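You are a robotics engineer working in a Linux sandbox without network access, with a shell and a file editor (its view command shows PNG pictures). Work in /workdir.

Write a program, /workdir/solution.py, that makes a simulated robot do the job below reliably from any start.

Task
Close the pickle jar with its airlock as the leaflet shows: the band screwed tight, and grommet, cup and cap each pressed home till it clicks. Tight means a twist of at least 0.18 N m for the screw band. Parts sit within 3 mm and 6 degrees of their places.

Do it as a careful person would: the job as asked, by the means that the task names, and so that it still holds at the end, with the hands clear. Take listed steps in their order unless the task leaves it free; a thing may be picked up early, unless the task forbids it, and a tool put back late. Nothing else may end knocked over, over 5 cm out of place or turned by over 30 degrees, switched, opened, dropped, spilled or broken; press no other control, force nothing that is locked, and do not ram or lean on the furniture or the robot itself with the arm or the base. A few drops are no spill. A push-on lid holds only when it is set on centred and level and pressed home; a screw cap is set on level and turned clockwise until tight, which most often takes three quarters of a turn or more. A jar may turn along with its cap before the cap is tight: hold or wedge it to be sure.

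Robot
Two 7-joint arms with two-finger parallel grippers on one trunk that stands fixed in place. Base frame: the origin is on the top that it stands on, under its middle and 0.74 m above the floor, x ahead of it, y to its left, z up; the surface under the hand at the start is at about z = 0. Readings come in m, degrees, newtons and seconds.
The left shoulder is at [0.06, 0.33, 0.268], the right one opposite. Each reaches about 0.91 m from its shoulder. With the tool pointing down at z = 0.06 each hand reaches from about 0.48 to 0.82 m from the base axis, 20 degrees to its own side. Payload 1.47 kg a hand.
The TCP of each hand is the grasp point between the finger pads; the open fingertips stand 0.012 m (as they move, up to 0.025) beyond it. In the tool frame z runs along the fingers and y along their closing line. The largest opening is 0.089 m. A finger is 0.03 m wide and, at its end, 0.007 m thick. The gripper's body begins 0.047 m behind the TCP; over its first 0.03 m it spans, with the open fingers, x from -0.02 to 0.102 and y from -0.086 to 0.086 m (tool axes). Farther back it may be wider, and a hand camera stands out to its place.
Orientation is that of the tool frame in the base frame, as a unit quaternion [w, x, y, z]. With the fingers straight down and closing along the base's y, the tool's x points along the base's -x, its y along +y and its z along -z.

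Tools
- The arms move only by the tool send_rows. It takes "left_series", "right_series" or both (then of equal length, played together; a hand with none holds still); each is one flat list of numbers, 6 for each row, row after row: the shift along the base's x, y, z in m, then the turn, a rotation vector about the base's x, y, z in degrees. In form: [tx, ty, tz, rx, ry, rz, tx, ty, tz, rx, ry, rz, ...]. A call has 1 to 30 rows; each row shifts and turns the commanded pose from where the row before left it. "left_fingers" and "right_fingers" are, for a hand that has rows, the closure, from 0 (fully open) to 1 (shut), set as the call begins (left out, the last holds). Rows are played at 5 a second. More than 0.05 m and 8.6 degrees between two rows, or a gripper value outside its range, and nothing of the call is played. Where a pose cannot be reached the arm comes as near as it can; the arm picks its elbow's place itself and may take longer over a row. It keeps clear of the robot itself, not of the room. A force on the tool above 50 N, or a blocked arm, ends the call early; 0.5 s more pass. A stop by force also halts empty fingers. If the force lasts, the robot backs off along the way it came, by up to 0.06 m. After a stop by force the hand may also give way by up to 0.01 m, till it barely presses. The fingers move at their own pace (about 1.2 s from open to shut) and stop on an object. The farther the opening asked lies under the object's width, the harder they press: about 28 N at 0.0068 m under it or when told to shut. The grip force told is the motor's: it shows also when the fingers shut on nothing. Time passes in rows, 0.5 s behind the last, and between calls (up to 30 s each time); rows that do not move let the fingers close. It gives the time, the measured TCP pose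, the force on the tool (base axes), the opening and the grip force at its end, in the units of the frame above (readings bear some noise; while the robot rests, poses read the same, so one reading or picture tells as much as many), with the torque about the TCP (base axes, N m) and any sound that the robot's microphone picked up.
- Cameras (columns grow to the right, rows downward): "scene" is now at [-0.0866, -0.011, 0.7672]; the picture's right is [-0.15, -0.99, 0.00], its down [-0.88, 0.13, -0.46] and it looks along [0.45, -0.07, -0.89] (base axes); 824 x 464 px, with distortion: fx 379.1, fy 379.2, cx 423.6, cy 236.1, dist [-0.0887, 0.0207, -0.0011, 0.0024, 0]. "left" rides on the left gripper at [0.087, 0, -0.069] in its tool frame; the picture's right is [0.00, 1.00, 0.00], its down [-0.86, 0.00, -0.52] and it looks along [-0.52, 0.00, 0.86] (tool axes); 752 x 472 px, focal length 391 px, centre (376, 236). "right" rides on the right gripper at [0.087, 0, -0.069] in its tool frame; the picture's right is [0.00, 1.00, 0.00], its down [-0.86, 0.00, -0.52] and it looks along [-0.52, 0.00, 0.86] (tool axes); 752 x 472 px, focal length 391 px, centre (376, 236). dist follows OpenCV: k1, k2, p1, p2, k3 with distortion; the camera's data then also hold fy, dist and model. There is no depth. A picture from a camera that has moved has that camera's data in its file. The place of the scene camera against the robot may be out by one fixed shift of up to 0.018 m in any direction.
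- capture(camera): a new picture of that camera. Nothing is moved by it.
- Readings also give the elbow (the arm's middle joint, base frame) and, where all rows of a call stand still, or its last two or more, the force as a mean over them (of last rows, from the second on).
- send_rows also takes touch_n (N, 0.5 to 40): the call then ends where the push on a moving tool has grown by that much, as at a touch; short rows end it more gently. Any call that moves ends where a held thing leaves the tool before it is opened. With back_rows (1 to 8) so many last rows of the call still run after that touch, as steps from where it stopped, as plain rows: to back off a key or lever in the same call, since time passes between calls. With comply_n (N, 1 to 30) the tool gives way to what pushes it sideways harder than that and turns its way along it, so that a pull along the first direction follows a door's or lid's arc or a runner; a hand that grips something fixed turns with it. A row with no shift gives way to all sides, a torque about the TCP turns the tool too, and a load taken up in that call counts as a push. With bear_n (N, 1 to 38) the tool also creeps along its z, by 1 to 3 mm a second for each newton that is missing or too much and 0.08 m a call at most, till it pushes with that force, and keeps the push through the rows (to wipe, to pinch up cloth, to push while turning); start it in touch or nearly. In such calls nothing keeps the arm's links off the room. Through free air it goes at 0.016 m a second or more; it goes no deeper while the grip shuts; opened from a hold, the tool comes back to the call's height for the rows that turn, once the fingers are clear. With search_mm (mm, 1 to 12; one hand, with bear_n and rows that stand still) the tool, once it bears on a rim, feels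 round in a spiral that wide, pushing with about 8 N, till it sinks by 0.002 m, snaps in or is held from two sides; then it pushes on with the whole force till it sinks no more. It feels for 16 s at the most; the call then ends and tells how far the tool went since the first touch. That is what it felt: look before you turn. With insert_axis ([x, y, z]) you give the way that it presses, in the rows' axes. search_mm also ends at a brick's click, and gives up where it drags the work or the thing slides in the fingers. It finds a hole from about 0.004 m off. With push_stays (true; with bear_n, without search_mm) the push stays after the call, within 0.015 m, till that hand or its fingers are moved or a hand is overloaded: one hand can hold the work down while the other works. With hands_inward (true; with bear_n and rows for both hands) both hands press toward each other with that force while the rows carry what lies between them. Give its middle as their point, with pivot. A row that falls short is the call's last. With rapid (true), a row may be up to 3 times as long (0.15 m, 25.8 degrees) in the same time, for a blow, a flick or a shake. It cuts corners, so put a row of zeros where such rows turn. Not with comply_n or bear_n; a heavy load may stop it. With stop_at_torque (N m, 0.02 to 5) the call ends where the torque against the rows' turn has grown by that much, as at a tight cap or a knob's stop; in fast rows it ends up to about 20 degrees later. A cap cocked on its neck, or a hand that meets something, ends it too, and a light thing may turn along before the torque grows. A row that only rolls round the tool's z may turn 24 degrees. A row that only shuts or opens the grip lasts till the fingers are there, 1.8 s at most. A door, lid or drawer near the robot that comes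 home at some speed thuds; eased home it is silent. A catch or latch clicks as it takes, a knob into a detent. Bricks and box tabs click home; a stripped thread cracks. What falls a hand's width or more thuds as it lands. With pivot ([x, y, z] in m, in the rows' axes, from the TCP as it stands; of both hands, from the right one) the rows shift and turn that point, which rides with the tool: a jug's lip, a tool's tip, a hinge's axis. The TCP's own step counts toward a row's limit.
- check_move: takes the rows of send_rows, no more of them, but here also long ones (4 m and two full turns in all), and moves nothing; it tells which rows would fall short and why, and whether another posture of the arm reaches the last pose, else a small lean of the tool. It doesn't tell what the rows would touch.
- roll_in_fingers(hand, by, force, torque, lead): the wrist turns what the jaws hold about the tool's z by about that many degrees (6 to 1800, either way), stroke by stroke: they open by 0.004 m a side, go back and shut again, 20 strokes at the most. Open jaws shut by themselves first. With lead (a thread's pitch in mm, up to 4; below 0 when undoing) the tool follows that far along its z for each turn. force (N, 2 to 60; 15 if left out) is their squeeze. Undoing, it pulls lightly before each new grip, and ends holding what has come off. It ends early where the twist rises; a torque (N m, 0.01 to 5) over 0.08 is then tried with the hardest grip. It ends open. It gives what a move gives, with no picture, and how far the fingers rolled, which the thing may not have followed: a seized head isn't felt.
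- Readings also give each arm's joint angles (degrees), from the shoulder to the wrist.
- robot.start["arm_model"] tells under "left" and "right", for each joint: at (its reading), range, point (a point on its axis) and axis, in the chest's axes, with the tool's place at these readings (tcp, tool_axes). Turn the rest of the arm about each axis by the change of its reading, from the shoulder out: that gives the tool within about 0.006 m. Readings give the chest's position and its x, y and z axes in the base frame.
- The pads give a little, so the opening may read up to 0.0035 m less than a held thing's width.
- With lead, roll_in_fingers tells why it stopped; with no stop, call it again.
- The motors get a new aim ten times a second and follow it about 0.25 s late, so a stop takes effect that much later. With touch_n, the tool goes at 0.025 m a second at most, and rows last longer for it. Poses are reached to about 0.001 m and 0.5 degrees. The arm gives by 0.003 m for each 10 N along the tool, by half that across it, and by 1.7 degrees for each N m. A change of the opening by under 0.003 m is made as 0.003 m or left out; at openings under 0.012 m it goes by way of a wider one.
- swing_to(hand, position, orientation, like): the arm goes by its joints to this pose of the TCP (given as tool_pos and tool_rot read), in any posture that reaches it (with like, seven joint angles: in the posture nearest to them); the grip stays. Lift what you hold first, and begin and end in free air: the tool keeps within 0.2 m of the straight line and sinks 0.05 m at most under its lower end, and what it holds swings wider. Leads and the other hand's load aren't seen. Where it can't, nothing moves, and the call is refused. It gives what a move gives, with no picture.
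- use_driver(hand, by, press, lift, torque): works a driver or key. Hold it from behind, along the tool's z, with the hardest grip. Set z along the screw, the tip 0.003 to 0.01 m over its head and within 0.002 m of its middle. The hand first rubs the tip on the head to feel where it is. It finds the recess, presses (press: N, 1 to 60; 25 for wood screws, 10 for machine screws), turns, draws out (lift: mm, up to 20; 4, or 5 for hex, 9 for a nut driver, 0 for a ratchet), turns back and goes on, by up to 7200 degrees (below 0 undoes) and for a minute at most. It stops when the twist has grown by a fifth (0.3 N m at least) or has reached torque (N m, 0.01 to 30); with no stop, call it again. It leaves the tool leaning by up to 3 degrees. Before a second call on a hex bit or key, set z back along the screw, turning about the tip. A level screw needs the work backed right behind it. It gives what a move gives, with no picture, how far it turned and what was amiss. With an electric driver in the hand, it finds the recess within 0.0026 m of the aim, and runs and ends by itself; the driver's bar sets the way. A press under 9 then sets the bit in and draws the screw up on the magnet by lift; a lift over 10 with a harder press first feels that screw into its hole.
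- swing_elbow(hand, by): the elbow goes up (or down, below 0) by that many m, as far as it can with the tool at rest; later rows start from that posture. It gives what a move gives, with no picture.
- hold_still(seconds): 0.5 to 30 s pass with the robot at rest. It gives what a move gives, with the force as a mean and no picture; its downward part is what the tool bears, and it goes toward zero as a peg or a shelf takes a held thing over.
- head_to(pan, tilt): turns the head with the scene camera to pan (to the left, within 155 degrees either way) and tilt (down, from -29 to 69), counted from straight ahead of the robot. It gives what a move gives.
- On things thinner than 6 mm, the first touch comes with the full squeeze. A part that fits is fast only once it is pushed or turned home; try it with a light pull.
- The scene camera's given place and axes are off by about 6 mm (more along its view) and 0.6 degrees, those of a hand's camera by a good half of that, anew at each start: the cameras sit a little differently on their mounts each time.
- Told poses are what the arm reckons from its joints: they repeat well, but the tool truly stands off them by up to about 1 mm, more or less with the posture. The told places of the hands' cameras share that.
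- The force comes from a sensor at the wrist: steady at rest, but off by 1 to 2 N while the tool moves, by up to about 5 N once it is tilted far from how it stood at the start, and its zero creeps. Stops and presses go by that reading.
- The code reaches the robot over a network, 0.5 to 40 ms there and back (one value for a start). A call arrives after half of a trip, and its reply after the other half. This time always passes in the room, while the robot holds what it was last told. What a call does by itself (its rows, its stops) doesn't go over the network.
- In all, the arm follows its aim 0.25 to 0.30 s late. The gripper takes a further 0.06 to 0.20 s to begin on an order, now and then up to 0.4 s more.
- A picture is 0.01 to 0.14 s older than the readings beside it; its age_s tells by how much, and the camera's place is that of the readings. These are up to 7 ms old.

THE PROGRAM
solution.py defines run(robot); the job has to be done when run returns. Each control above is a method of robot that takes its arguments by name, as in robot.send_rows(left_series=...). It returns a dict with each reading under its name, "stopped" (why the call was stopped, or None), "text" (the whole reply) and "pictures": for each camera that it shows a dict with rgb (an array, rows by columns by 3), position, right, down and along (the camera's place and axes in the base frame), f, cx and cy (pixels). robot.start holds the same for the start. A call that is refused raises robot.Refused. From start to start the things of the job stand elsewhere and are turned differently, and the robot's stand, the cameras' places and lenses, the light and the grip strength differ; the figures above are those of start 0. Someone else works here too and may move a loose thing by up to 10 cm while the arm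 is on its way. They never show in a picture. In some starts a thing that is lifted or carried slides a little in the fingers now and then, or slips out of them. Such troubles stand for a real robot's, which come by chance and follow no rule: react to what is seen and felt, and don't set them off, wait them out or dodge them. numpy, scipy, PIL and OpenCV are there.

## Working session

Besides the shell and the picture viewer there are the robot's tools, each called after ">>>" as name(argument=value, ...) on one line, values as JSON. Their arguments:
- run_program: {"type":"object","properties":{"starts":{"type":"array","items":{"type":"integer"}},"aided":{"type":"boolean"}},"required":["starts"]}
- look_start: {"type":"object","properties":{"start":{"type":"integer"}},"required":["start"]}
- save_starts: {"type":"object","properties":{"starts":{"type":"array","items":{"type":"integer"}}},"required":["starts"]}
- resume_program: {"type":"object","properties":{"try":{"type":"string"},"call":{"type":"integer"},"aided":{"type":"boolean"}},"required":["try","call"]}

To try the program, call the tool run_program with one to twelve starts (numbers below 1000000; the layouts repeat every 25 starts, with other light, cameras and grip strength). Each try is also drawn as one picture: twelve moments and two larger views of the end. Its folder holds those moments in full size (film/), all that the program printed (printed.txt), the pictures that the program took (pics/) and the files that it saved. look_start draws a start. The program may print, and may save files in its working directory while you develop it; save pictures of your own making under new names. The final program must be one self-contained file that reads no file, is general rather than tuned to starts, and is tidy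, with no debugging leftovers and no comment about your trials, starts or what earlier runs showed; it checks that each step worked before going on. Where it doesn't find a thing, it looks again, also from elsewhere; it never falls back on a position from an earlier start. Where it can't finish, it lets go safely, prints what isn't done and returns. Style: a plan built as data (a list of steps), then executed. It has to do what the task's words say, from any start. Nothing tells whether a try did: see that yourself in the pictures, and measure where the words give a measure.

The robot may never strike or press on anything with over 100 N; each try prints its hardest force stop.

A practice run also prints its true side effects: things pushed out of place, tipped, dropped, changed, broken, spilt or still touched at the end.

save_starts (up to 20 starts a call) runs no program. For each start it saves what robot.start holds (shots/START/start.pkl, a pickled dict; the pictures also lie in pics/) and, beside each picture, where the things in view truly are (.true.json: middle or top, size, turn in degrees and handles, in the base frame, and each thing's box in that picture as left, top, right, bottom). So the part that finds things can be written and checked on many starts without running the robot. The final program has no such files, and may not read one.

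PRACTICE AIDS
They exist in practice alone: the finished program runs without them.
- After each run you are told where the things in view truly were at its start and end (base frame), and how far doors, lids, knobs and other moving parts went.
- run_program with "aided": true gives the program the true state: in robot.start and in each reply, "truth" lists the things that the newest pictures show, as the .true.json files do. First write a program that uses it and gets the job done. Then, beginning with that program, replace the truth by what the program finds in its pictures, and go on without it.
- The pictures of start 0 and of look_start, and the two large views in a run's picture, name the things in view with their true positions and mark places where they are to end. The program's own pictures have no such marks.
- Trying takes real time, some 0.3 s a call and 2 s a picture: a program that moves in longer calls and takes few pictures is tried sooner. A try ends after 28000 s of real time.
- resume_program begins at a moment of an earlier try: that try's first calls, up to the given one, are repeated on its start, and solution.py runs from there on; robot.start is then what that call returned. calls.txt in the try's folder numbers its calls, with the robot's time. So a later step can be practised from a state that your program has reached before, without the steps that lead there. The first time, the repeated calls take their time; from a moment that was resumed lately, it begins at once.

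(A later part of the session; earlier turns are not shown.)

View /workdir/runs/002_start1/pics/000_scene.png

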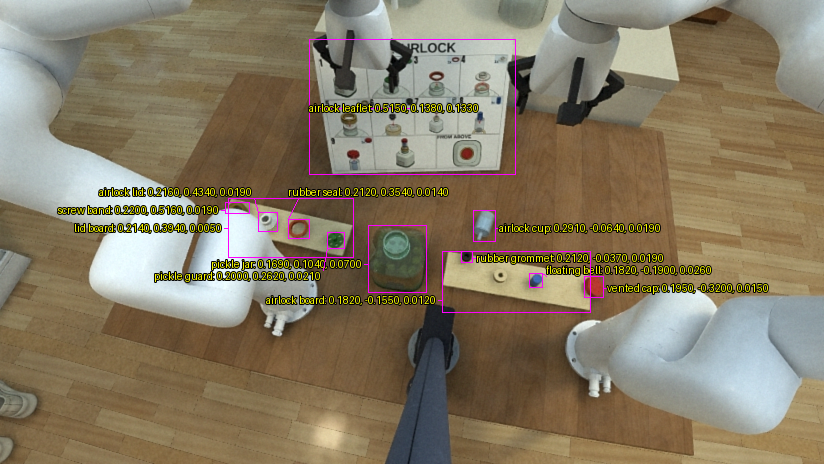

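```bash
cd /workdir; cat > tab.py <<'E'
import json,pickle,glob
names=['pickle jar','pickle guard','rubber seal','airlock lid','screw band','rubber grommet','airlock cup','floating bell','vented cap','airlock leaflet','lid board','airlock board']
T={}
for s in range(28):
    d={}
    for c in ['scene','left','right']:
        for t in json.load(open(f'shots/{s}/pics/000_{c}.true.json'))['things']:
            d.setdefault(t['name'],t)
    T[s]=d
alln=set(n for d in T.values() for n in d)
print(alln)
for n in names+sorted(alln-set(names)):
    print(n)
    for s in range(28):
        t=T[s].get(n)
        if t: print('  ',s,t['centre'],t['size'],t['yaw'],t['tilt'],t['foot_top_z'],{k:v for k,v in t.items() if k not in('name','centre','size','yaw','tilt','foot_top_z','box')} or '')
E
python3 tab.py
```

```text
{'pickle jar', 'vented cap', 'airlock board', 'rubber grommet', 'airlock lid', 'floating bell', 'screw band', 'filter jug', 'airlock cup', 'pickle guard', 'lid board', 'airlock leaflet', 'rubber seal'}
pickle jar
   0 [0.244, -0.091, 0.07] [0.113, 0.113, 0.14] -93.0 0 [0.0, 0.14] 
   1 [0.169, 0.104, 0.07] [0.113, 0.113, 0.14] 92.0 0 [0.0, 0.14] 
   2 [0.227, -0.164, 0.07] [0.113, 0.113, 0.14] -104.0 0 [0.0, 0.14] 
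   3 [0.325, -0.195, 0.07] [0.113, 0.113, 0.14] 156.0 0 [0.0, 0.14] 
   4 [0.272, -0.146, 0.07] [0.113, 0.113, 0.14] 172.0 0 [0.0, 0.14] 
   5 [0.178, -0.2, 0.07] [0.113, 0.113, 0.14] 22.0 0 [0.0, 0.14] 
   6 [0.286, -0.143, 0.07] [0.113, 0.113, 0.14] 177.0 0 [0.0, 0.14] 
   7 [0.205, -0.142, 0.07] [0.113, 0.113, 0.14] -92.0 0 [0.0, 0.14] 
   8 [0.294, -0.151, 0.07] [0.113, 0.113, 0.14] -89.0 0 [0.0, 0.14] 
   9 [0.233, -0.171, 0.07] [0.113, 0.113, 0.14] -90.0 0 [0.0, 0.14] 
   10 [0.287, -0.199, 0.07] [0.113, 0.113, 0.14] 97.0 0 [0.0, 0.14] 
   11 [0.232, -0.162, 0.07] [0.113, 0.113, 0.14] -171.0 0 [0.0, 0.14] 
   12 [0.316, -0.155, 0.07] [0.113, 0.113, 0.14] -6.0 0 [0.0, 0.14] 
   13 [0.304, -0.152, 0.07] [0.113, 0.113, 0.14] -168.0 0 [0.0, 0.14] 
   14 [0.238, -0.165, 0.07] [0.113, 0.113, 0.14] 89.0 0 [0.0, 0.14] 
   15 [0.193, 0.102, 0.07] [0.113, 0.113, 0.14] -88.0 0 [0.0, 0.14] 
   16 [0.155, -0.003, 0.07] [0.113, 0.113, 0.14] 117.0 0 [0.0, 0.14] 
   17 [0.302, -0.162, 0.07] [0.113, 0.113, 0.14] -91.0 0 [0.0, 0.14] 
   18 [0.243, -0.153, 0.07] [0.113, 0.113, 0.14] -81.0 0 [0.0, 0.14] 
   19 [0.284, -0.137, 0.07] [0.113, 0.113, 0.14] -76.0 0 [0.0, 0.14] 
   20 [0.276, -0.212, 0.07] [0.113, 0.113, 0.14] -98.0 0 [0.0, 0.14] 
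   21 [0.277, -0.112, 0.07] [0.113, 0.113, 0.14] 85.0 0 [0.0, 0.14] 
   22 [0.333, -0.143, 0.07] [0.113, 0.113, 0.14] 85.0 0 [0.0, 0.14] 
   23 [0.287, -0.155, 0.07] [0.113, 0.113, 0.14] -90.0 0 [0.0, 0.14] 
   24 [0.205, -0.217, 0.07] [0.113, 0.113, 0.14] -94.0 0 [0.0, 0.14] 
   25 [0.244, -0.091, 0.07] [0.113, 0.113, 0.14] -93.0 0 [0.0, 0.14] 
   26 [0.169, 0.104, 0.07] [0.113, 0.113, 0.14] 92.0 0 [0.0, 0.14] 
   27 [0.227, -0.164, 0.07] [0.113, 0.113, 0.14] -104.0 0 [0.0, 0.14] 
pickle guard
   0 [0.195, 0.051, 0.021] [0.039, 0.039, 0.021] -165.0 0 [0.01, 0.031] 
   1 [0.2, 0.262, 0.021] [0.039, 0.039, 0.021] 148.0 0 [0.01, 0.031] 
   2 [0.265, -0.041, 0.021] [0.039, 0.039, 0.021] -19.0 0 [0.01, 0.031] 
   3 [0.206, -0.102, 0.021] [0.039, 0.039, 0.021] 8.0 0 [0.01, 0.031] 
   4 [0.193, -0.02, 0.019] [0.039, 0.039, 0.021] 72.0 32 [-0.003, 0.041] 
   5 [0.187, -0.085, 0.021] [0.039, 0.039, 0.021] 47.0 0 [0.01, 0.031] 
   6 [0.243, -0.04, 0.021] [0.039, 0.039, 0.021] -108.0 0 [0.01, 0.031] 
   7 [0.214, -0.015, 0.021] [0.039, 0.039, 0.021] 0.0 0 [0.01, 0.031] 
   8 [0.28, -0.044, 0.021] [0.039, 0.039, 0.021] -101.0 0 [0.01, 0.031] 
   9 [0.253, -0.021, 0.021] [0.039, 0.039, 0.021] 57.0 0 [0.01, 0.031] 
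   10 [0.182, -0.022, 0.021] [0.039, 0.039, 0.021] -162.0 0 [0.01, 0.031] 
   11 [0.186, -0.044, 0.019] [0.039, 0.039, 0.021] 23.0 31 [-0.003, 0.041] 
   12 [0.279, -0.047, 0.018] [0.039, 0.039, 0.021] -79.0 30 [-0.003, 0.039] 
   13 [0.245, 0.017, 0.021] [0.039, 0.039, 0.021] -90.0 0 [0.01, 0.031] 
   14 [0.146, -0.04, 0.017] [0.039, 0.039, 0.021] 147.0 22 [-0.003, 0.037] 
   15 [0.217, 0.213, 0.021] [0.039, 0.039, 0.021] 111.0 0 [0.01, 0.031] 
   16 [0.197, 0.132, 0.021] [0.039, 0.039, 0.021] -76.0 0 [0.01, 0.031] 
   17 [0.283, -0.054, 0.017] [0.039, 0.039, 0.021] 73.0 23 [-0.002, 0.036] 
   18 [0.227, -0.047, 0.021] [0.039, 0.039, 0.021] 15.0 0 [0.01, 0.031] 
   19 [0.15, -0.013, 0.021] [0.039, 0.039, 0.021] -115.0 0 [0.01, 0.031] 
   20 [0.207, -0.086, 0.021] [0.039, 0.039, 0.021] -133.0 0 [0.01, 0.031] 
   21 [0.251, -0.013, 0.018] [0.039, 0.039, 0.021] 169.0 27 [-0.002, 0.038] 
   22 [0.275, -0.034, 0.021] [0.039, 0.039, 0.021] -65.0 0 [0.01, 0.031] 
   23 [0.277, -0.062, 0.017] [0.039, 0.039, 0.021] 90.0 25 [-0.004, 0.039] 
   24 [0.197, -0.105, 0.021] [0.039, 0.039, 0.021] 126.0 0 [0.01, 0.031] 
   25 [0.195, 0.051, 0.021] [0.039, 0.039, 0.021] -165.0 0 [0.01, 0.031] 
   26 [0.2, 0.262, 0.021] [0.039, 0.039, 0.021] 148.0 0 [0.01, 0.031] 
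   27 [0.265, -0.041, 0.021] [0.039, 0.039, 0.021] -19.0 0 [0.01, 0.031] 
rubber seal
   0 [0.224, 0.114, 0.014] [0.048, 0.048, 0.008] -84.0 0 [0.01, 0.018] 
   1 [0.212, 0.354, 0.014] [0.048, 0.048, 0.008] -93.0 0 [0.01, 0.018] 
   2 [0.232, 0.065, 0.014] [0.048, 0.048, 0.008] -90.0 0 [0.01, 0.018] 
   3 [0.232, 0.015, 0.014] [0.048, 0.048, 0.008] -90.0 0 [0.01, 0.018] 
   4 [0.278, 0.016, 0.014] [0.048, 0.048, 0.008] 94.0 0 [0.01, 0.018] 
   5 [0.197, 0.015, 0.014] [0.048, 0.048, 0.008] -88.0 0 [0.01, 0.018] 
   6 [0.246, 0.064, 0.014] [0.048, 0.048, 0.008] -88.0 0 [0.01, 0.018] 
   7 [0.198, 0.068, 0.014] [0.048, 0.048, 0.008] -98.0 0 [0.01, 0.018] 
   8 [0.267, 0.068, 0.014] [0.048, 0.048, 0.008] -91.0 0 [0.01, 0.018] 
   9 [0.254, 0.076, 0.014] [0.048, 0.048, 0.008] -84.0 0 [0.01, 0.018] 
   10 [0.207, 0.047, 0.014] [0.048, 0.048, 0.008] -82.0 0 [0.01, 0.018] 
   11 [0.28, -0.016, 0.011] [0.048, 0.048, 0.008] -54.0 23 [-0.006, 0.028] 
   12 [0.187, -0.008, 0.012] [0.048, 0.048, 0.008] 60.0 26 [-0.006, 0.03] 
   13 [0.245, 0.092, 0.014] [0.048, 0.048, 0.008] -90.0 0 [0.01, 0.018] 
   14 [0.194, 0.077, 0.014] [0.048, 0.048, 0.008] -88.0 0 [0.01, 0.018] 
   15 [0.182, 0.315, 0.014] [0.048, 0.048, 0.008] -90.0 0 [0.01, 0.018] 
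   16 [0.221, 0.224, 0.014] [0.048, 0.048, 0.008] -85.0 0 [0.01, 0.018] 
   17 [0.232, 0.065, 0.014] [0.048, 0.048, 0.008] -90.0 0 [0.01, 0.018] 
   18 [0.248, 0.064, 0.014] [0.048, 0.048, 0.008] -89.0 0 [0.01, 0.018] 
   19 [0.232, 0.007, 0.011] [0.048, 0.048, 0.008] 140.0 21 [-0.005, 0.027] 
   20 [0.281, -0.042, 0.014] [0.048, 0.048, 0.008] 180.0 0 [0.01, 0.018] 
   21 [0.243, 0.115, 0.014] [0.048, 0.048, 0.008] -90.0 0 [0.01, 0.018] 
   22 [0.253, 0.057, 0.014] [0.048, 0.048, 0.008] -87.0 0 [0.01, 0.018] 
   23 [0.186, 0.0, 0.011] [0.048, 0.048, 0.008] 79.0 25 [-0.004, 0.027] 
   24 [0.224, 0.017, 0.014] [0.048, 0.048, 0.008] -85.0 0 [0.01, 0.018] 
   25 [0.224, 0.114, 0.014] [0.048, 0.048, 0.008] -84.0 0 [0.01, 0.018] 
   26 [0.212, 0.354, 0.014] [0.048, 0.048, 0.008] -93.0 0 [0.01, 0.018] 
   27 [0.232, 0.065, 0.014] [0.048, 0.048, 0.008] -90.0 0 [0.01, 0.018] 
airlock lid
   0 [0.216, 0.193, 0.019] [0.048, 0.048, 0.018] -84.0 0 [0.01, 0.028] 
   1 [0.216, 0.434, 0.019] [0.048, 0.048, 0.018] -93.0 0 [0.01, 0.028] 
   2 [0.232, 0.145, 0.019] [0.048, 0.048, 0.018] -90.0 0 [0.01, 0.028] 
   3 [0.232, 0.095, 0.019] [0.048, 0.048, 0.018] -90.0 0 [0.01, 0.028] 
   4 [0.247, 0.16, 0.019] [0.048, 0.048, 0.018] -93.0 0 [0.01, 0.028] 
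   5 [0.194, 0.095, 0.019] [0.048, 0.048, 0.018] -88.0 0 [0.01, 0.028] 
   6 [0.243, 0.144, 0.019] [0.048, 0.048, 0.018] -88.0 0 [0.01, 0.028] 
   7 [0.21, 0.147, 0.019] [0.048, 0.048, 0.018] -98.0 0 [0.01, 0.028] 
   8 [0.268, 0.148, 0.019] [0.048, 0.048, 0.018] -91.0 0 [0.01, 0.028] 
   9 [0.245, 0.156, 0.019] [0.048, 0.048, 0.018] -84.0 0 [0.01, 0.028] 
   10 [0.196, 0.126, 0.019] [0.048, 0.048, 0.018] -82.0 0 [0.01, 0.028] 
   11 [0.232, 0.145, 0.019] [0.048, 0.048, 0.018] -90.0 0 [0.01, 0.028] 
   12 [0.232, 0.145, 0.019] [0.048, 0.048, 0.018] -90.0 0 [0.01, 0.028] 
   13 [0.246, 0.172, 0.019] [0.048, 0.048, 0.018] -90.0 0 [0.01, 0.028] 
   14 [0.192, 0.157, 0.019] [0.048, 0.048, 0.018] -88.0 0 [0.01, 0.028] 
   15 [0.182, 0.395, 0.019] [0.048, 0.048, 0.018] -90.0 0 [0.01, 0.028] 
   16 [0.214, 0.304, 0.019] [0.048, 0.048, 0.018] -85.0 0 [0.01, 0.028] 
   17 [0.232, 0.145, 0.019] [0.048, 0.048, 0.018] -90.0 0 [0.01, 0.028] 
   18 [0.247, 0.144, 0.019] [0.048, 0.048, 0.018] -89.0 0 [0.01, 0.028] 
   19 [0.182, 0.145, 0.019] [0.048, 0.048, 0.018] -90.0 0 [0.01, 0.028] 
   20 [0.239, 0.094, 0.019] [0.048, 0.048, 0.018] -89.0 0 [0.01, 0.028] 
   21 [0.243, 0.195, 0.019] [0.048, 0.048, 0.018] -90.0 0 [0.01, 0.028] 
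   22 [0.249, 0.136, 0.019] [0.048, 0.048, 0.018] -87.0 0 [0.01, 0.028] 
   23 [0.232, 0.145, 0.019] [0.048, 0.048, 0.018] -90.0 0 [0.01, 0.028] 
   24 [0.216, 0.097, 0.019] [0.048, 0.048, 0.018] -85.0 0 [0.01, 0.028] 
   25 [0.216, 0.193, 0.019] [0.048, 0.048, 0.018] -84.0 0 [0.01, 0.028] 
   26 [0.216, 0.434, 0.019] [0.048, 0.048, 0.018] -93.0 0 [0.01, 0.028] 
   27 [0.232, 0.145, 0.019] [0.048, 0.048, 0.018] -90.0 0 [0.01, 0.028] 
screw band
   0 [0.208, 0.275, 0.019] [0.055, 0.055, 0.017] -84.0 0 [0.01, 0.027] 
   1 [0.22, 0.516, 0.019] [0.055, 0.055, 0.017] -93.0 0 [0.01, 0.027] 
   2 [0.232, 0.227, 0.019] [0.055, 0.055, 0.017] -90.0 0 [0.01, 0.027] 
   3 [0.232, 0.177, 0.019] [0.055, 0.055, 0.017] -90.0 0 [0.01, 0.027] 
   4 [0.251, 0.242, 0.019] [0.055, 0.055, 0.017] -93.0 0 [0.01, 0.027] 
   5 [0.192, 0.177, 0.019] [0.055, 0.055, 0.017] -88.0 0 [0.01, 0.027] 
   6 [0.241, 0.226, 0.019] [0.055, 0.055, 0.017] -88.0 0 [0.01, 0.027] 
   7 [0.221, 0.228, 0.019] [0.055, 0.055, 0.017] -98.0 0 [0.01, 0.027] 
   8 [0.269, 0.23, 0.019] [0.055, 0.055, 0.017] -91.0 0 [0.01, 0.027] 
   9 [0.236, 0.237, 0.019] [0.055, 0.055, 0.017] -84.0 0 [0.01, 0.027] 
   10 [0.185, 0.207, 0.019] [0.055, 0.055, 0.017] -82.0 0 [0.01, 0.027] 
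   11 [0.232, 0.227, 0.019] [0.055, 0.055, 0.017] -90.0 0 [0.01, 0.027] 
   12 [0.232, 0.227, 0.019] [0.055, 0.055, 0.017] -90.0 0 [0.01, 0.027] 
   13 [0.246, 0.254, 0.019] [0.055, 0.055, 0.017] -90.0 0 [0.01, 0.027] 
   14 [0.189, 0.239, 0.019] [0.055, 0.055, 0.017] -88.0 0 [0.01, 0.027] 
   16 [0.207, 0.386, 0.019] [0.055, 0.055, 0.017] -85.0 0 [0.01, 0.027] 
   17 [0.232, 0.227, 0.019] [0.055, 0.055, 0.017] -90.0 0 [0.01, 0.027] 
   18 [0.246, 0.226, 0.019] [0.055, 0.055, 0.017] -89.0 0 [0.01, 0.027] 
   19 [0.182, 0.227, 0.019] [0.055, 0.055, 0.017] -90.0 0 [0.01, 0.027] 
   20 [0.237, 0.176, 0.019] [0.055, 0.055, 0.017] -89.0 0 [0.01, 0.027] 
   21 [0.243, 0.277, 0.019] [0.055, 0.055, 0.017] -90.0 0 [0.01, 0.027] 
   22 [0.244, 0.218, 0.019] [0.055, 0.055, 0.017] -87.0 0 [0.01, 0.027] 
   23 [0.232, 0.227, 0.019] [0.055, 0.055, 0.017] -90.0 0 [0.01, 0.027] 
   24 [0.208, 0.179, 0.019] [0.055, 0.055, 0.017] -85.0 0 [0.01, 0.027] 
   25 [0.208, 0.275, 0.019] [0.055, 0.055, 0.017] -84.0 0 [0.01, 0.027] 
   26 [0.22, 0.516, 0.019] [0.055, 0.055, 0.017] -93.0 0 [0.01, 0.027] 
   27 [0.232, 0.227, 0.019] [0.055, 0.055, 0.017] -90.0 0 [0.01, 0.027] 
rubber grommet
   0 [0.175, -0.224, 0.019] [0.023, 0.023, 0.017] -173.0 0 [0.01, 0.027] 
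   1 [0.212, -0.037, 0.019] [0.023, 0.023, 0.017] 170.0 0 [0.01, 0.027] 
   2 [0.263, -0.267, 0.019] [0.023, 0.023, 0.017] 169.0 0 [0.01, 0.027] 
   3 [0.297, -0.427, 0.009] [0.023, 0.023, 0.017] -37.0 0 [0.0, 0.017] 
   4 [0.342, -0.321, 0.009] [0.023, 0.023, 0.017] 173.0 0 [0.0, 0.017] 
   5 [0.208, -0.358, 0.019] [0.023, 0.023, 0.017] -17.0 0 [0.01, 0.027] 
   6 [0.345, -0.287, 0.009] [0.023, 0.023, 0.017] -25.0 0 [0.0, 0.017] 
   7 [0.266, -0.404, 0.009] [0.023, 0.023, 0.017] 166.0 0 [0.0, 0.017] 
   8 [0.308, -0.258, 0.009] [0.023, 0.023, 0.017] 127.0 0 [0.0, 0.017] 
   9 [0.34, -0.276, 0.009] [0.023, 0.023, 0.017] 19.0 0 [0.0, 0.017] 
   10 [0.212, -0.338, 0.019] [0.023, 0.023, 0.017] -45.0 0 [0.01, 0.027] 
   11 [0.254, -0.32, 0.019] [0.023, 0.023, 0.017] 164.0 0 [0.01, 0.027] 
   12 [0.285, -0.3, 0.009] [0.023, 0.023, 0.017] -92.0 0 [0.0, 0.017] 
   13 [0.322, -0.373, 0.009] [0.023, 0.023, 0.017] -59.0 0 [0.0, 0.017] 
   14 [0.301, -0.312, 0.01] [0.023, 0.023, 0.017] -42.0 56 [-0.007, 0.027] 
   15 [0.255, -0.092, 0.009] [0.023, 0.023, 0.017] -69.0 0 [0.0, 0.017] 
   16 [0.268, -0.163, 0.009] [0.023, 0.023, 0.017] -22.0 0 [0.0, 0.017] 
   17 [0.286, -0.405, 0.009] [0.023, 0.023, 0.017] 13.0 0 [0.0, 0.017] 
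   18 [0.226, -0.341, 0.019] [0.023, 0.023, 0.017] 101.0 0 [0.01, 0.027] 
   19 [0.23, -0.28, 0.01] [0.023, 0.023, 0.017] -24.0 13 [-0.002, 0.022] 
   21 [0.237, -0.281, 0.019] [0.023, 0.023, 0.017] 113.0 0 [0.01, 0.027] 
   22 [0.314, -0.371, 0.009] [0.023, 0.023, 0.017] 1.0 0 [0.0, 0.017] 
   23 [0.336, -0.297, 0.009] [0.023, 0.023, 0.017] 113.0 0 [0.0, 0.017] 
   24 [0.179, -0.37, 0.019] [0.023, 0.023, 0.017] 159.0 0 [0.01, 0.027] 
   25 [0.175, -0.224, 0.019] [0.023, 0.023, 0.017] -173.0 0 [0.01, 0.027] 
   26 [0.212, -0.037, 0.019] [0.023, 0.023, 0.017] 170.0 0 [0.01, 0.027] 
   27 [0.263, -0.267, 0.019] [0.023, 0.023, 0.017] 169.0 0 [0.01, 0.027] 
airlock cup
   0 [0.263, -0.328, 0.019] [0.038, 0.038, 0.068] -28.0 90 [0.0, 0.038] 
   1 [0.291, -0.064, 0.019] [0.038, 0.038, 0.068] 170.0 90 [0.0, 0.038] 
   2 [0.345, -0.246, 0.019] [0.038, 0.038, 0.068] -129.0 90 [-0.002, 0.041] 
   3 [0.272, -0.353, 0.029] [0.038, 0.038, 0.068] 40.0 91 [0.005, 0.053] 
   4 [0.311, -0.407, 0.019] [0.038, 0.038, 0.068] -122.0 90 [0.0, 0.038] 
   5 [0.261, -0.313, 0.019] [0.038, 0.038, 0.068] -85.0 90 [0.0, 0.038] 
   6 [0.23, -0.309, 0.029] [0.038, 0.038, 0.068] 138.0 90 [0.01, 0.048] 
   7 [0.255, -0.345, 0.019] [0.038, 0.038, 0.068] -78.0 90 [0.0, 0.038] 
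   8 [0.296, -0.364, 0.019] [0.038, 0.038, 0.068] -78.0 90 [-0.005, 0.043] 
   9 [0.297, -0.329, 0.022] [0.038, 0.038, 0.068] -5.0 75 [-0.005, 0.049] 
   10 [0.286, -0.434, 0.019] [0.038, 0.038, 0.068] 49.0 90 [0.0, 0.038] 
   11 [0.318, -0.353, 0.019] [0.038, 0.038, 0.068] 152.0 90 [0.0, 0.038] 
   12 [0.346, -0.314, 0.019] [0.038, 0.038, 0.068] 19.0 90 [0.0, 0.038] 
   13 [0.307, -0.317, 0.019] [0.038, 0.038, 0.068] -13.0 90 [-0.005, 0.043] 
   14 [0.281, -0.341, 0.019] [0.038, 0.038, 0.068] -22.0 90 [-0.007, 0.045] 
   15 [0.27, -0.136, 0.019] [0.038, 0.038, 0.068] 86.0 90 [-0.006, 0.044] 
   16 [0.202, -0.131, 0.029] [0.038, 0.038, 0.068] -69.0 90 [0.01, 0.048] 
   17 [0.27, -0.275, 0.029] [0.038, 0.038, 0.068] -137.0 90 [0.01, 0.048] 
   18 [0.312, -0.339, 0.019] [0.038, 0.038, 0.068] -174.0 90 [0.0, 0.038] 
   19 [0.26, -0.348, 0.019] [0.038, 0.038, 0.068] 132.0 90 [0.0, 0.038] 
   20 [0.316, -0.394, 0.019] [0.038, 0.038, 0.068] 123.0 90 [0.0, 0.038] 
   21 [0.284, -0.35, 0.019] [0.038, 0.038, 0.068] 178.0 90 [0.0, 0.038] 
   22 [0.244, -0.267, 0.029] [0.038, 0.038, 0.068] -46.0 90 [0.01, 0.048] 
   23 [0.203, -0.317, 0.029] [0.038, 0.038, 0.068] 141.0 90 [0.01, 0.048] 
   24 [0.263, -0.373, 0.019] [0.038, 0.038, 0.068] -52.0 90 [0.0, 0.038] 
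   25 [0.263, -0.328, 0.019] [0.038, 0.038, 0.068] -28.0 90 [0.0, 0.038] 
   26 [0.291, -0.064, 0.019] [0.038, 0.038, 0.068] 170.0 90 [0.0, 0.038] 
   27 [0.345, -0.246, 0.019] [0.038, 0.038, 0.068] -129.0 90 [-0.002, 0.041] 
floating bell
   1 [0.182, -0.19, 0.026] [0.021, 0.021, 0.031] -90.0 0 [0.01, 0.041] 
   3 [0.242, -0.481, 0.026] [0.021, 0.021, 0.031] -90.0 0 [0.01, 0.041] 
   4 [0.232, -0.44, 0.026] [0.021, 0.021, 0.031] -90.0 0 [0.01, 0.041] 
   5 [0.182, -0.49, 0.026] [0.021, 0.021, 0.031] -90.0 0 [0.01, 0.041] 
   6 [0.214, -0.22, 0.01] [0.021, 0.021, 0.031] -7.0 88 [-0.004, 0.024] 
   7 [0.182, -0.44, 0.026] [0.021, 0.021, 0.031] -90.0 0 [0.01, 0.041] 
   9 [0.228, -0.438, 0.026] [0.021, 0.021, 0.031] -90.0 0 [0.01, 0.041] 
   10 [0.182, -0.49, 0.026] [0.021, 0.021, 0.031] -90.0 0 [0.01, 0.041] 
   15 [0.235, -0.174, 0.01] [0.021, 0.021, 0.031] -93.0 88 [-0.004, 0.024] 
   16 [0.182, -0.29, 0.026] [0.021, 0.021, 0.031] -90.0 0 [0.01, 0.041] 
   17 [0.232, -0.44, 0.026] [0.021, 0.021, 0.031] -90.0 0 [0.01, 0.041] 
   18 [0.17, -0.338, 0.01] [0.021, 0.021, 0.031] -85.0 90 [-0.002, 0.023] 
   19 [0.182, -0.44, 0.026] [0.021, 0.021, 0.031] -90.0 0 [0.01, 0.041] 
   21 [0.167, -0.187, 0.01] [0.021, 0.021, 0.031] 58.0 88 [-0.004, 0.024] 
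   23 [0.185, -0.234, 0.016] [0.021, 0.021, 0.031] -76.0 0 [0.0, 0.031] 
   24 [0.234, -0.483, 0.016] [0.021, 0.021, 0.031] 139.0 0 [0.0, 0.031] 
   26 [0.182, -0.19, 0.026] [0.021, 0.021, 0.031] -90.0 0 [0.01, 0.041] 
vented cap
   0 [0.264, -0.434, 0.007] [0.044, 0.044, 0.013] 2.0 0 [0.0, 0.013] 
   1 [0.195, -0.32, 0.015] [0.044, 0.044, 0.013] 122.0 24 [-0.003, 0.033] 
   2 [0.317, -0.517, 0.007] [0.044, 0.044, 0.013] -167.0 0 [0.0, 0.013] 
   3 [0.248, -0.609, 0.015] [0.044, 0.044, 0.013] -99.0 26 [-0.001, 0.032] 
   4 [0.3, -0.557, 0.007] [0.044, 0.044, 0.013] 113.0 0 [0.0, 0.013] 
   5 [0.239, -0.593, 0.012] [0.044, 0.044, 0.013] 170.0 15 [-0.001, 0.025] 
   7 [0.222, -0.561, 0.013] [0.044, 0.044, 0.013] -61.0 17 [-0.002, 0.027] 
   8 [0.307, -0.462, 0.007] [0.044, 0.044, 0.013] 29.0 0 [0.0, 0.013] 
   9 [0.224, -0.547, 0.017] [0.044, 0.044, 0.013] -23.0 0 [0.01, 0.023] 
   10 [0.264, -0.545, 0.007] [0.044, 0.044, 0.013] -16.0 0 [0.0, 0.013] 
   11 [0.312, -0.456, 0.007] [0.044, 0.044, 0.013] 138.0 0 [0.0, 0.013] 
   15 [0.251, -0.283, 0.007] [0.044, 0.044, 0.013] 132.0 0 [0.0, 0.013] 
   17 [0.297, -0.549, 0.007] [0.044, 0.044, 0.013] -165.0 0 [0.0, 0.013] 
   19 [0.25, -0.547, 0.007] [0.044, 0.044, 0.013] -148.0 0 [0.0, 0.013] 
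   20 [0.265, -0.616, 0.013] [0.044, 0.044, 0.013] -176.0 18 [-0.003, 0.028] 
   23 [0.307, -0.564, 0.007] [0.044, 0.044, 0.013] -130.0 0 [0.0, 0.013] 
   24 [0.248, -0.578, 0.007] [0.044, 0.044, 0.013] 165.0 0 [0.0, 0.013] 
   25 [0.264, -0.434, 0.007] [0.044, 0.044, 0.013] 2.0 0 [0.0, 0.013] 
   26 [0.195, -0.32, 0.015] [0.044, 0.044, 0.013] 122.0 24 [-0.003, 0.033] 
   27 [0.317, -0.517, 0.007] [0.044, 0.044, 0.013] -167.0 0 [0.0, 0.013] 
airlock leaflet
   0 [0.494, -0.074, 0.133] [0.42, 0.193, 0.265] -104.0 0 [0.0, 0.265] 
   1 [0.515, 0.138, 0.133] [0.42, 0.193, 0.265] -78.0 0 [0.0, 0.265] 
   2 [0.529, -0.116, 0.133] [0.42, 0.193, 0.265] -85.0 0 [0.0, 0.265] 
   3 [0.539, -0.274, 0.133] [0.42, 0.193, 0.265] -96.0 0 [0.0, 0.265] 
   4 [0.547, -0.079, 0.133] [0.42, 0.193, 0.265] -89.0 0 [0.0, 0.265] 
   5 [0.505, -0.16, 0.133] [0.42, 0.193, 0.265] -92.0 0 [0.0, 0.265] 
   6 [0.533, -0.165, 0.133] [0.42, 0.193, 0.265] -90.0 0 [0.0, 0.265] 
   7 [0.49, -0.051, 0.133] [0.42, 0.193, 0.265] -95.0 0 [0.0, 0.265] 
   8 [0.545, -0.149, 0.133] [0.42, 0.193, 0.265] -77.0 0 [0.0, 0.265] 
   9 [0.521, -0.178, 0.133] [0.42, 0.193, 0.265] -99.0 0 [0.0, 0.265] 
   10 [0.491, -0.28, 0.133] [0.42, 0.193, 0.265] -91.0 0 [0.0, 0.265] 
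   11 [0.542, -0.186, 0.133] [0.42, 0.193, 0.265] -99.0 0 [0.0, 0.265] 
   12 [0.519, -0.225, 0.133] [0.42, 0.193, 0.265] -93.0 0 [0.0, 0.265] 
   13 [0.538, -0.099, 0.133] [0.42, 0.193, 0.265] -89.0 0 [0.0, 0.265] 
   14 [0.473, -0.061, 0.133] [0.42, 0.193, 0.265] -105.0 0 [0.0, 0.265] 
   15 [0.511, 0.095, 0.133] [0.42, 0.193, 0.265] -73.0 0 [0.0, 0.265] 
   16 [0.489, -0.016, 0.133] [0.42, 0.193, 0.265] -109.0 0 [0.0, 0.265] 
   17 [0.558, -0.164, 0.133] [0.42, 0.193, 0.265] -102.0 0 [0.0, 0.265] 
   18 [0.516, -0.035, 0.133] [0.42, 0.193, 0.265] -92.0 0 [0.0, 0.265] 
   19 [0.482, -0.214, 0.133] [0.42, 0.193, 0.265] -90.0 0 [0.0, 0.265] 
   20 [0.494, -0.102, 0.133] [0.42, 0.193, 0.265] -91.0 0 [0.0, 0.265] 
   21 [0.527, -0.094, 0.133] [0.42, 0.193, 0.265] -98.0 0 [0.0, 0.265] 
   22 [0.554, -0.183, 0.133] [0.42, 0.193, 0.265] -85.0 0 [0.0, 0.265] 
   23 [0.558, -0.134, 0.133] [0.42, 0.193, 0.265] -88.0 0 [0.0, 0.265] 
   24 [0.509, -0.267, 0.133] [0.42, 0.193, 0.265] -75.0 0 [0.0, 0.265] 
   25 [0.494, -0.074, 0.133] [0.42, 0.193, 0.265] -104.0 0 [0.0, 0.265] 
   26 [0.515, 0.138, 0.133] [0.42, 0.193, 0.265] -78.0 0 [0.0, 0.265] 
   27 [0.529, -0.116, 0.133] [0.42, 0.193, 0.265] -85.0 0 [0.0, 0.265] 
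lid board
   0 [0.22, 0.153, 0.005] [0.32, 0.08, 0.01] -84.0 0 [0.0, 0.01] 
   1 [0.214, 0.394, 0.005] [0.32, 0.08, 0.01] -93.0 0 [0.0, 0.01] 
   2 [0.232, 0.105, 0.005] [0.32, 0.08, 0.01] -90.0 0 [0.0, 0.01] 
   3 [0.232, 0.055, 0.005] [0.32, 0.08, 0.01] -90.0 0 [0.0, 0.01] 
   4 [0.245, 0.12, 0.005] [0.32, 0.08, 0.01] -93.0 0 [0.0, 0.01] 
   5 [0.195, 0.055, 0.005] [0.32, 0.08, 0.01] -88.0 0 [0.0, 0.01] 
   6 [0.244, 0.104, 0.005] [0.32, 0.08, 0.01] -88.0 0 [0.0, 0.01] 
   7 [0.204, 0.107, 0.005] [0.32, 0.08, 0.01] -98.0 0 [0.0, 0.01] 
   8 [0.267, 0.108, 0.005] [0.32, 0.08, 0.01] -91.0 0 [0.0, 0.01] 
   9 [0.249, 0.116, 0.005] [0.32, 0.08, 0.01] -84.0 0 [0.0, 0.01] 
   10 [0.202, 0.086, 0.005] [0.32, 0.08, 0.01] -82.0 0 [0.0, 0.01] 
   11 [0.232, 0.105, 0.005] [0.32, 0.08, 0.01] -90.0 0 [0.0, 0.01] 
   12 [0.232, 0.105, 0.005] [0.32, 0.08, 0.01] -90.0 0 [0.0, 0.01] 
   13 [0.246, 0.132, 0.005] [0.32, 0.08, 0.01] -90.0 0 [0.0, 0.01] 
   14 [0.193, 0.117, 0.005] [0.32, 0.08, 0.01] -88.0 0 [0.0, 0.01] 
   17 [0.232, 0.105, 0.005] [0.32, 0.08, 0.01] -90.0 0 [0.0, 0.01] 
   18 [0.247, 0.104, 0.005] [0.32, 0.08, 0.01] -89.0 0 [0.0, 0.01] 
   20 [0.24, 0.054, 0.005] [0.32, 0.08, 0.01] -89.0 0 [0.0, 0.01] 
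   21 [0.243, 0.155, 0.005] [0.32, 0.08, 0.01] -90.0 0 [0.0, 0.01] 
   22 [0.251, 0.097, 0.005] [0.32, 0.08, 0.01] -87.0 0 [0.0, 0.01] 
   23 [0.232, 0.105, 0.005] [0.32, 0.08, 0.01] -90.0 0 [0.0, 0.01] 
   24 [0.22, 0.057, 0.005] [0.32, 0.08, 0.01] -85.0 0 [0.0, 0.01] 
   25 [0.22, 0.153, 0.005] [0.32, 0.08, 0.01] -84.0 0 [0.0, 0.01] 
   27 [0.232, 0.105, 0.005] [0.32, 0.08, 0.01] -90.0 0 [0.0, 0.01] 
airlock board
   0 [0.182, -0.355, 0.012] [0.32, 0.08, 0.024] -90.0 0 [0.0, 0.024] 
   1 [0.182, -0.155, 0.012] [0.32, 0.08, 0.024] -90.0 0 [0.0, 0.024] 
   2 [0.232, -0.405, 0.012] [0.32, 0.08, 0.024] -90.0 0 [0.0, 0.024] 
   5 [0.182, -0.455, 0.012] [0.32, 0.08, 0.024] -90.0 0 [0.0, 0.024] 
   6 [0.24, -0.401, 0.012] [0.32, 0.08, 0.024] -89.0 0 [0.0, 0.024] 
   8 [0.232, -0.405, 0.012] [0.32, 0.08, 0.024] -90.0 0 [0.0, 0.024] 
   9 [0.228, -0.403, 0.012] [0.32, 0.08, 0.024] -90.0 0 [0.0, 0.024] 
   10 [0.182, -0.455, 0.012] [0.32, 0.08, 0.024] -90.0 0 [0.0, 0.024] 
   11 [0.232, -0.405, 0.012] [0.32, 0.08, 0.024] -90.0 0 [0.0, 0.024] 
   12 [0.232, -0.405, 0.012] [0.32, 0.08, 0.024] -90.0 0 [0.0, 0.024] 
   13 [0.232, -0.405, 0.012] [0.32, 0.08, 0.024] -90.0 0 [0.0, 0.024] 
   15 [0.174, -0.142, 0.012] [0.32, 0.08, 0.024] -91.0 0 [0.0, 0.024] 
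   16 [0.182, -0.255, 0.012] [0.32, 0.08, 0.024] -90.0 0 [0.0, 0.024] 
   18 [0.232, -0.405, 0.012] [0.32, 0.08, 0.024] -90.0 0 [0.0, 0.024] 
   20 [0.232, -0.455, 0.012] [0.32, 0.08, 0.024] -90.0 0 [0.0, 0.024] 
   21 [0.225, -0.352, 0.012] [0.32, 0.08, 0.024] -90.0 0 [0.0, 0.024] 
   22 [0.238, -0.396, 0.012] [0.32, 0.08, 0.024] -91.0 0 [0.0, 0.024] 
   23 [0.232, -0.405, 0.012] [0.32, 0.08, 0.024] -90.0 0 [0.0, 0.024] 
   24 [0.182, -0.455, 0.012] [0.32, 0.08, 0.024] -90.0 0 [0.0, 0.024] 
   25 [0.182, -0.355, 0.012] [0.32, 0.08, 0.024] -90.0 0 [0.0, 0.024] 
   26 [0.182, -0.155, 0.012] [0.32, 0.08, 0.024] -90.0 0 [0.0, 0.024] 
   27 [0.232, -0.405, 0.012] [0.32, 0.08, 0.024] -90.0 0 [0.0, 0.024] 
filter jug
   19 [0.854, -0.01, 0.235] [0.168, 0.116, 0.15] 0.0 0 [0.16, 0.31] 
   24 [0.854, -0.06, 0.235] [0.168, 0.116, 0.15] 0.0 0 [0.16, 0.31] 
```

```bash
cd /workdir; mkdir -p tmp; python3 -c "
import pickle,cv2,numpy as np
ims=[]
for s in range(24):
    d=pickle.load(open(f'shots/{s}/start.pkl','rb'))
    im=d['pictures']['scene']['rgb'][:,:,::-1].copy()
    im=im[130:370,130:730].copy()
    cv2.putText(im,str(s),(5,20),0,0.7,(0,0,255),2)
    ims.append(im)
for k in range(2):
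    cv2.imwrite(f'tmp/sheet{k}.png',np.vstack([np.hstack(ims[k*12+3*i:k*12+3*i+3]) for i in range(4)]))
"
```

```text
(no output)
```

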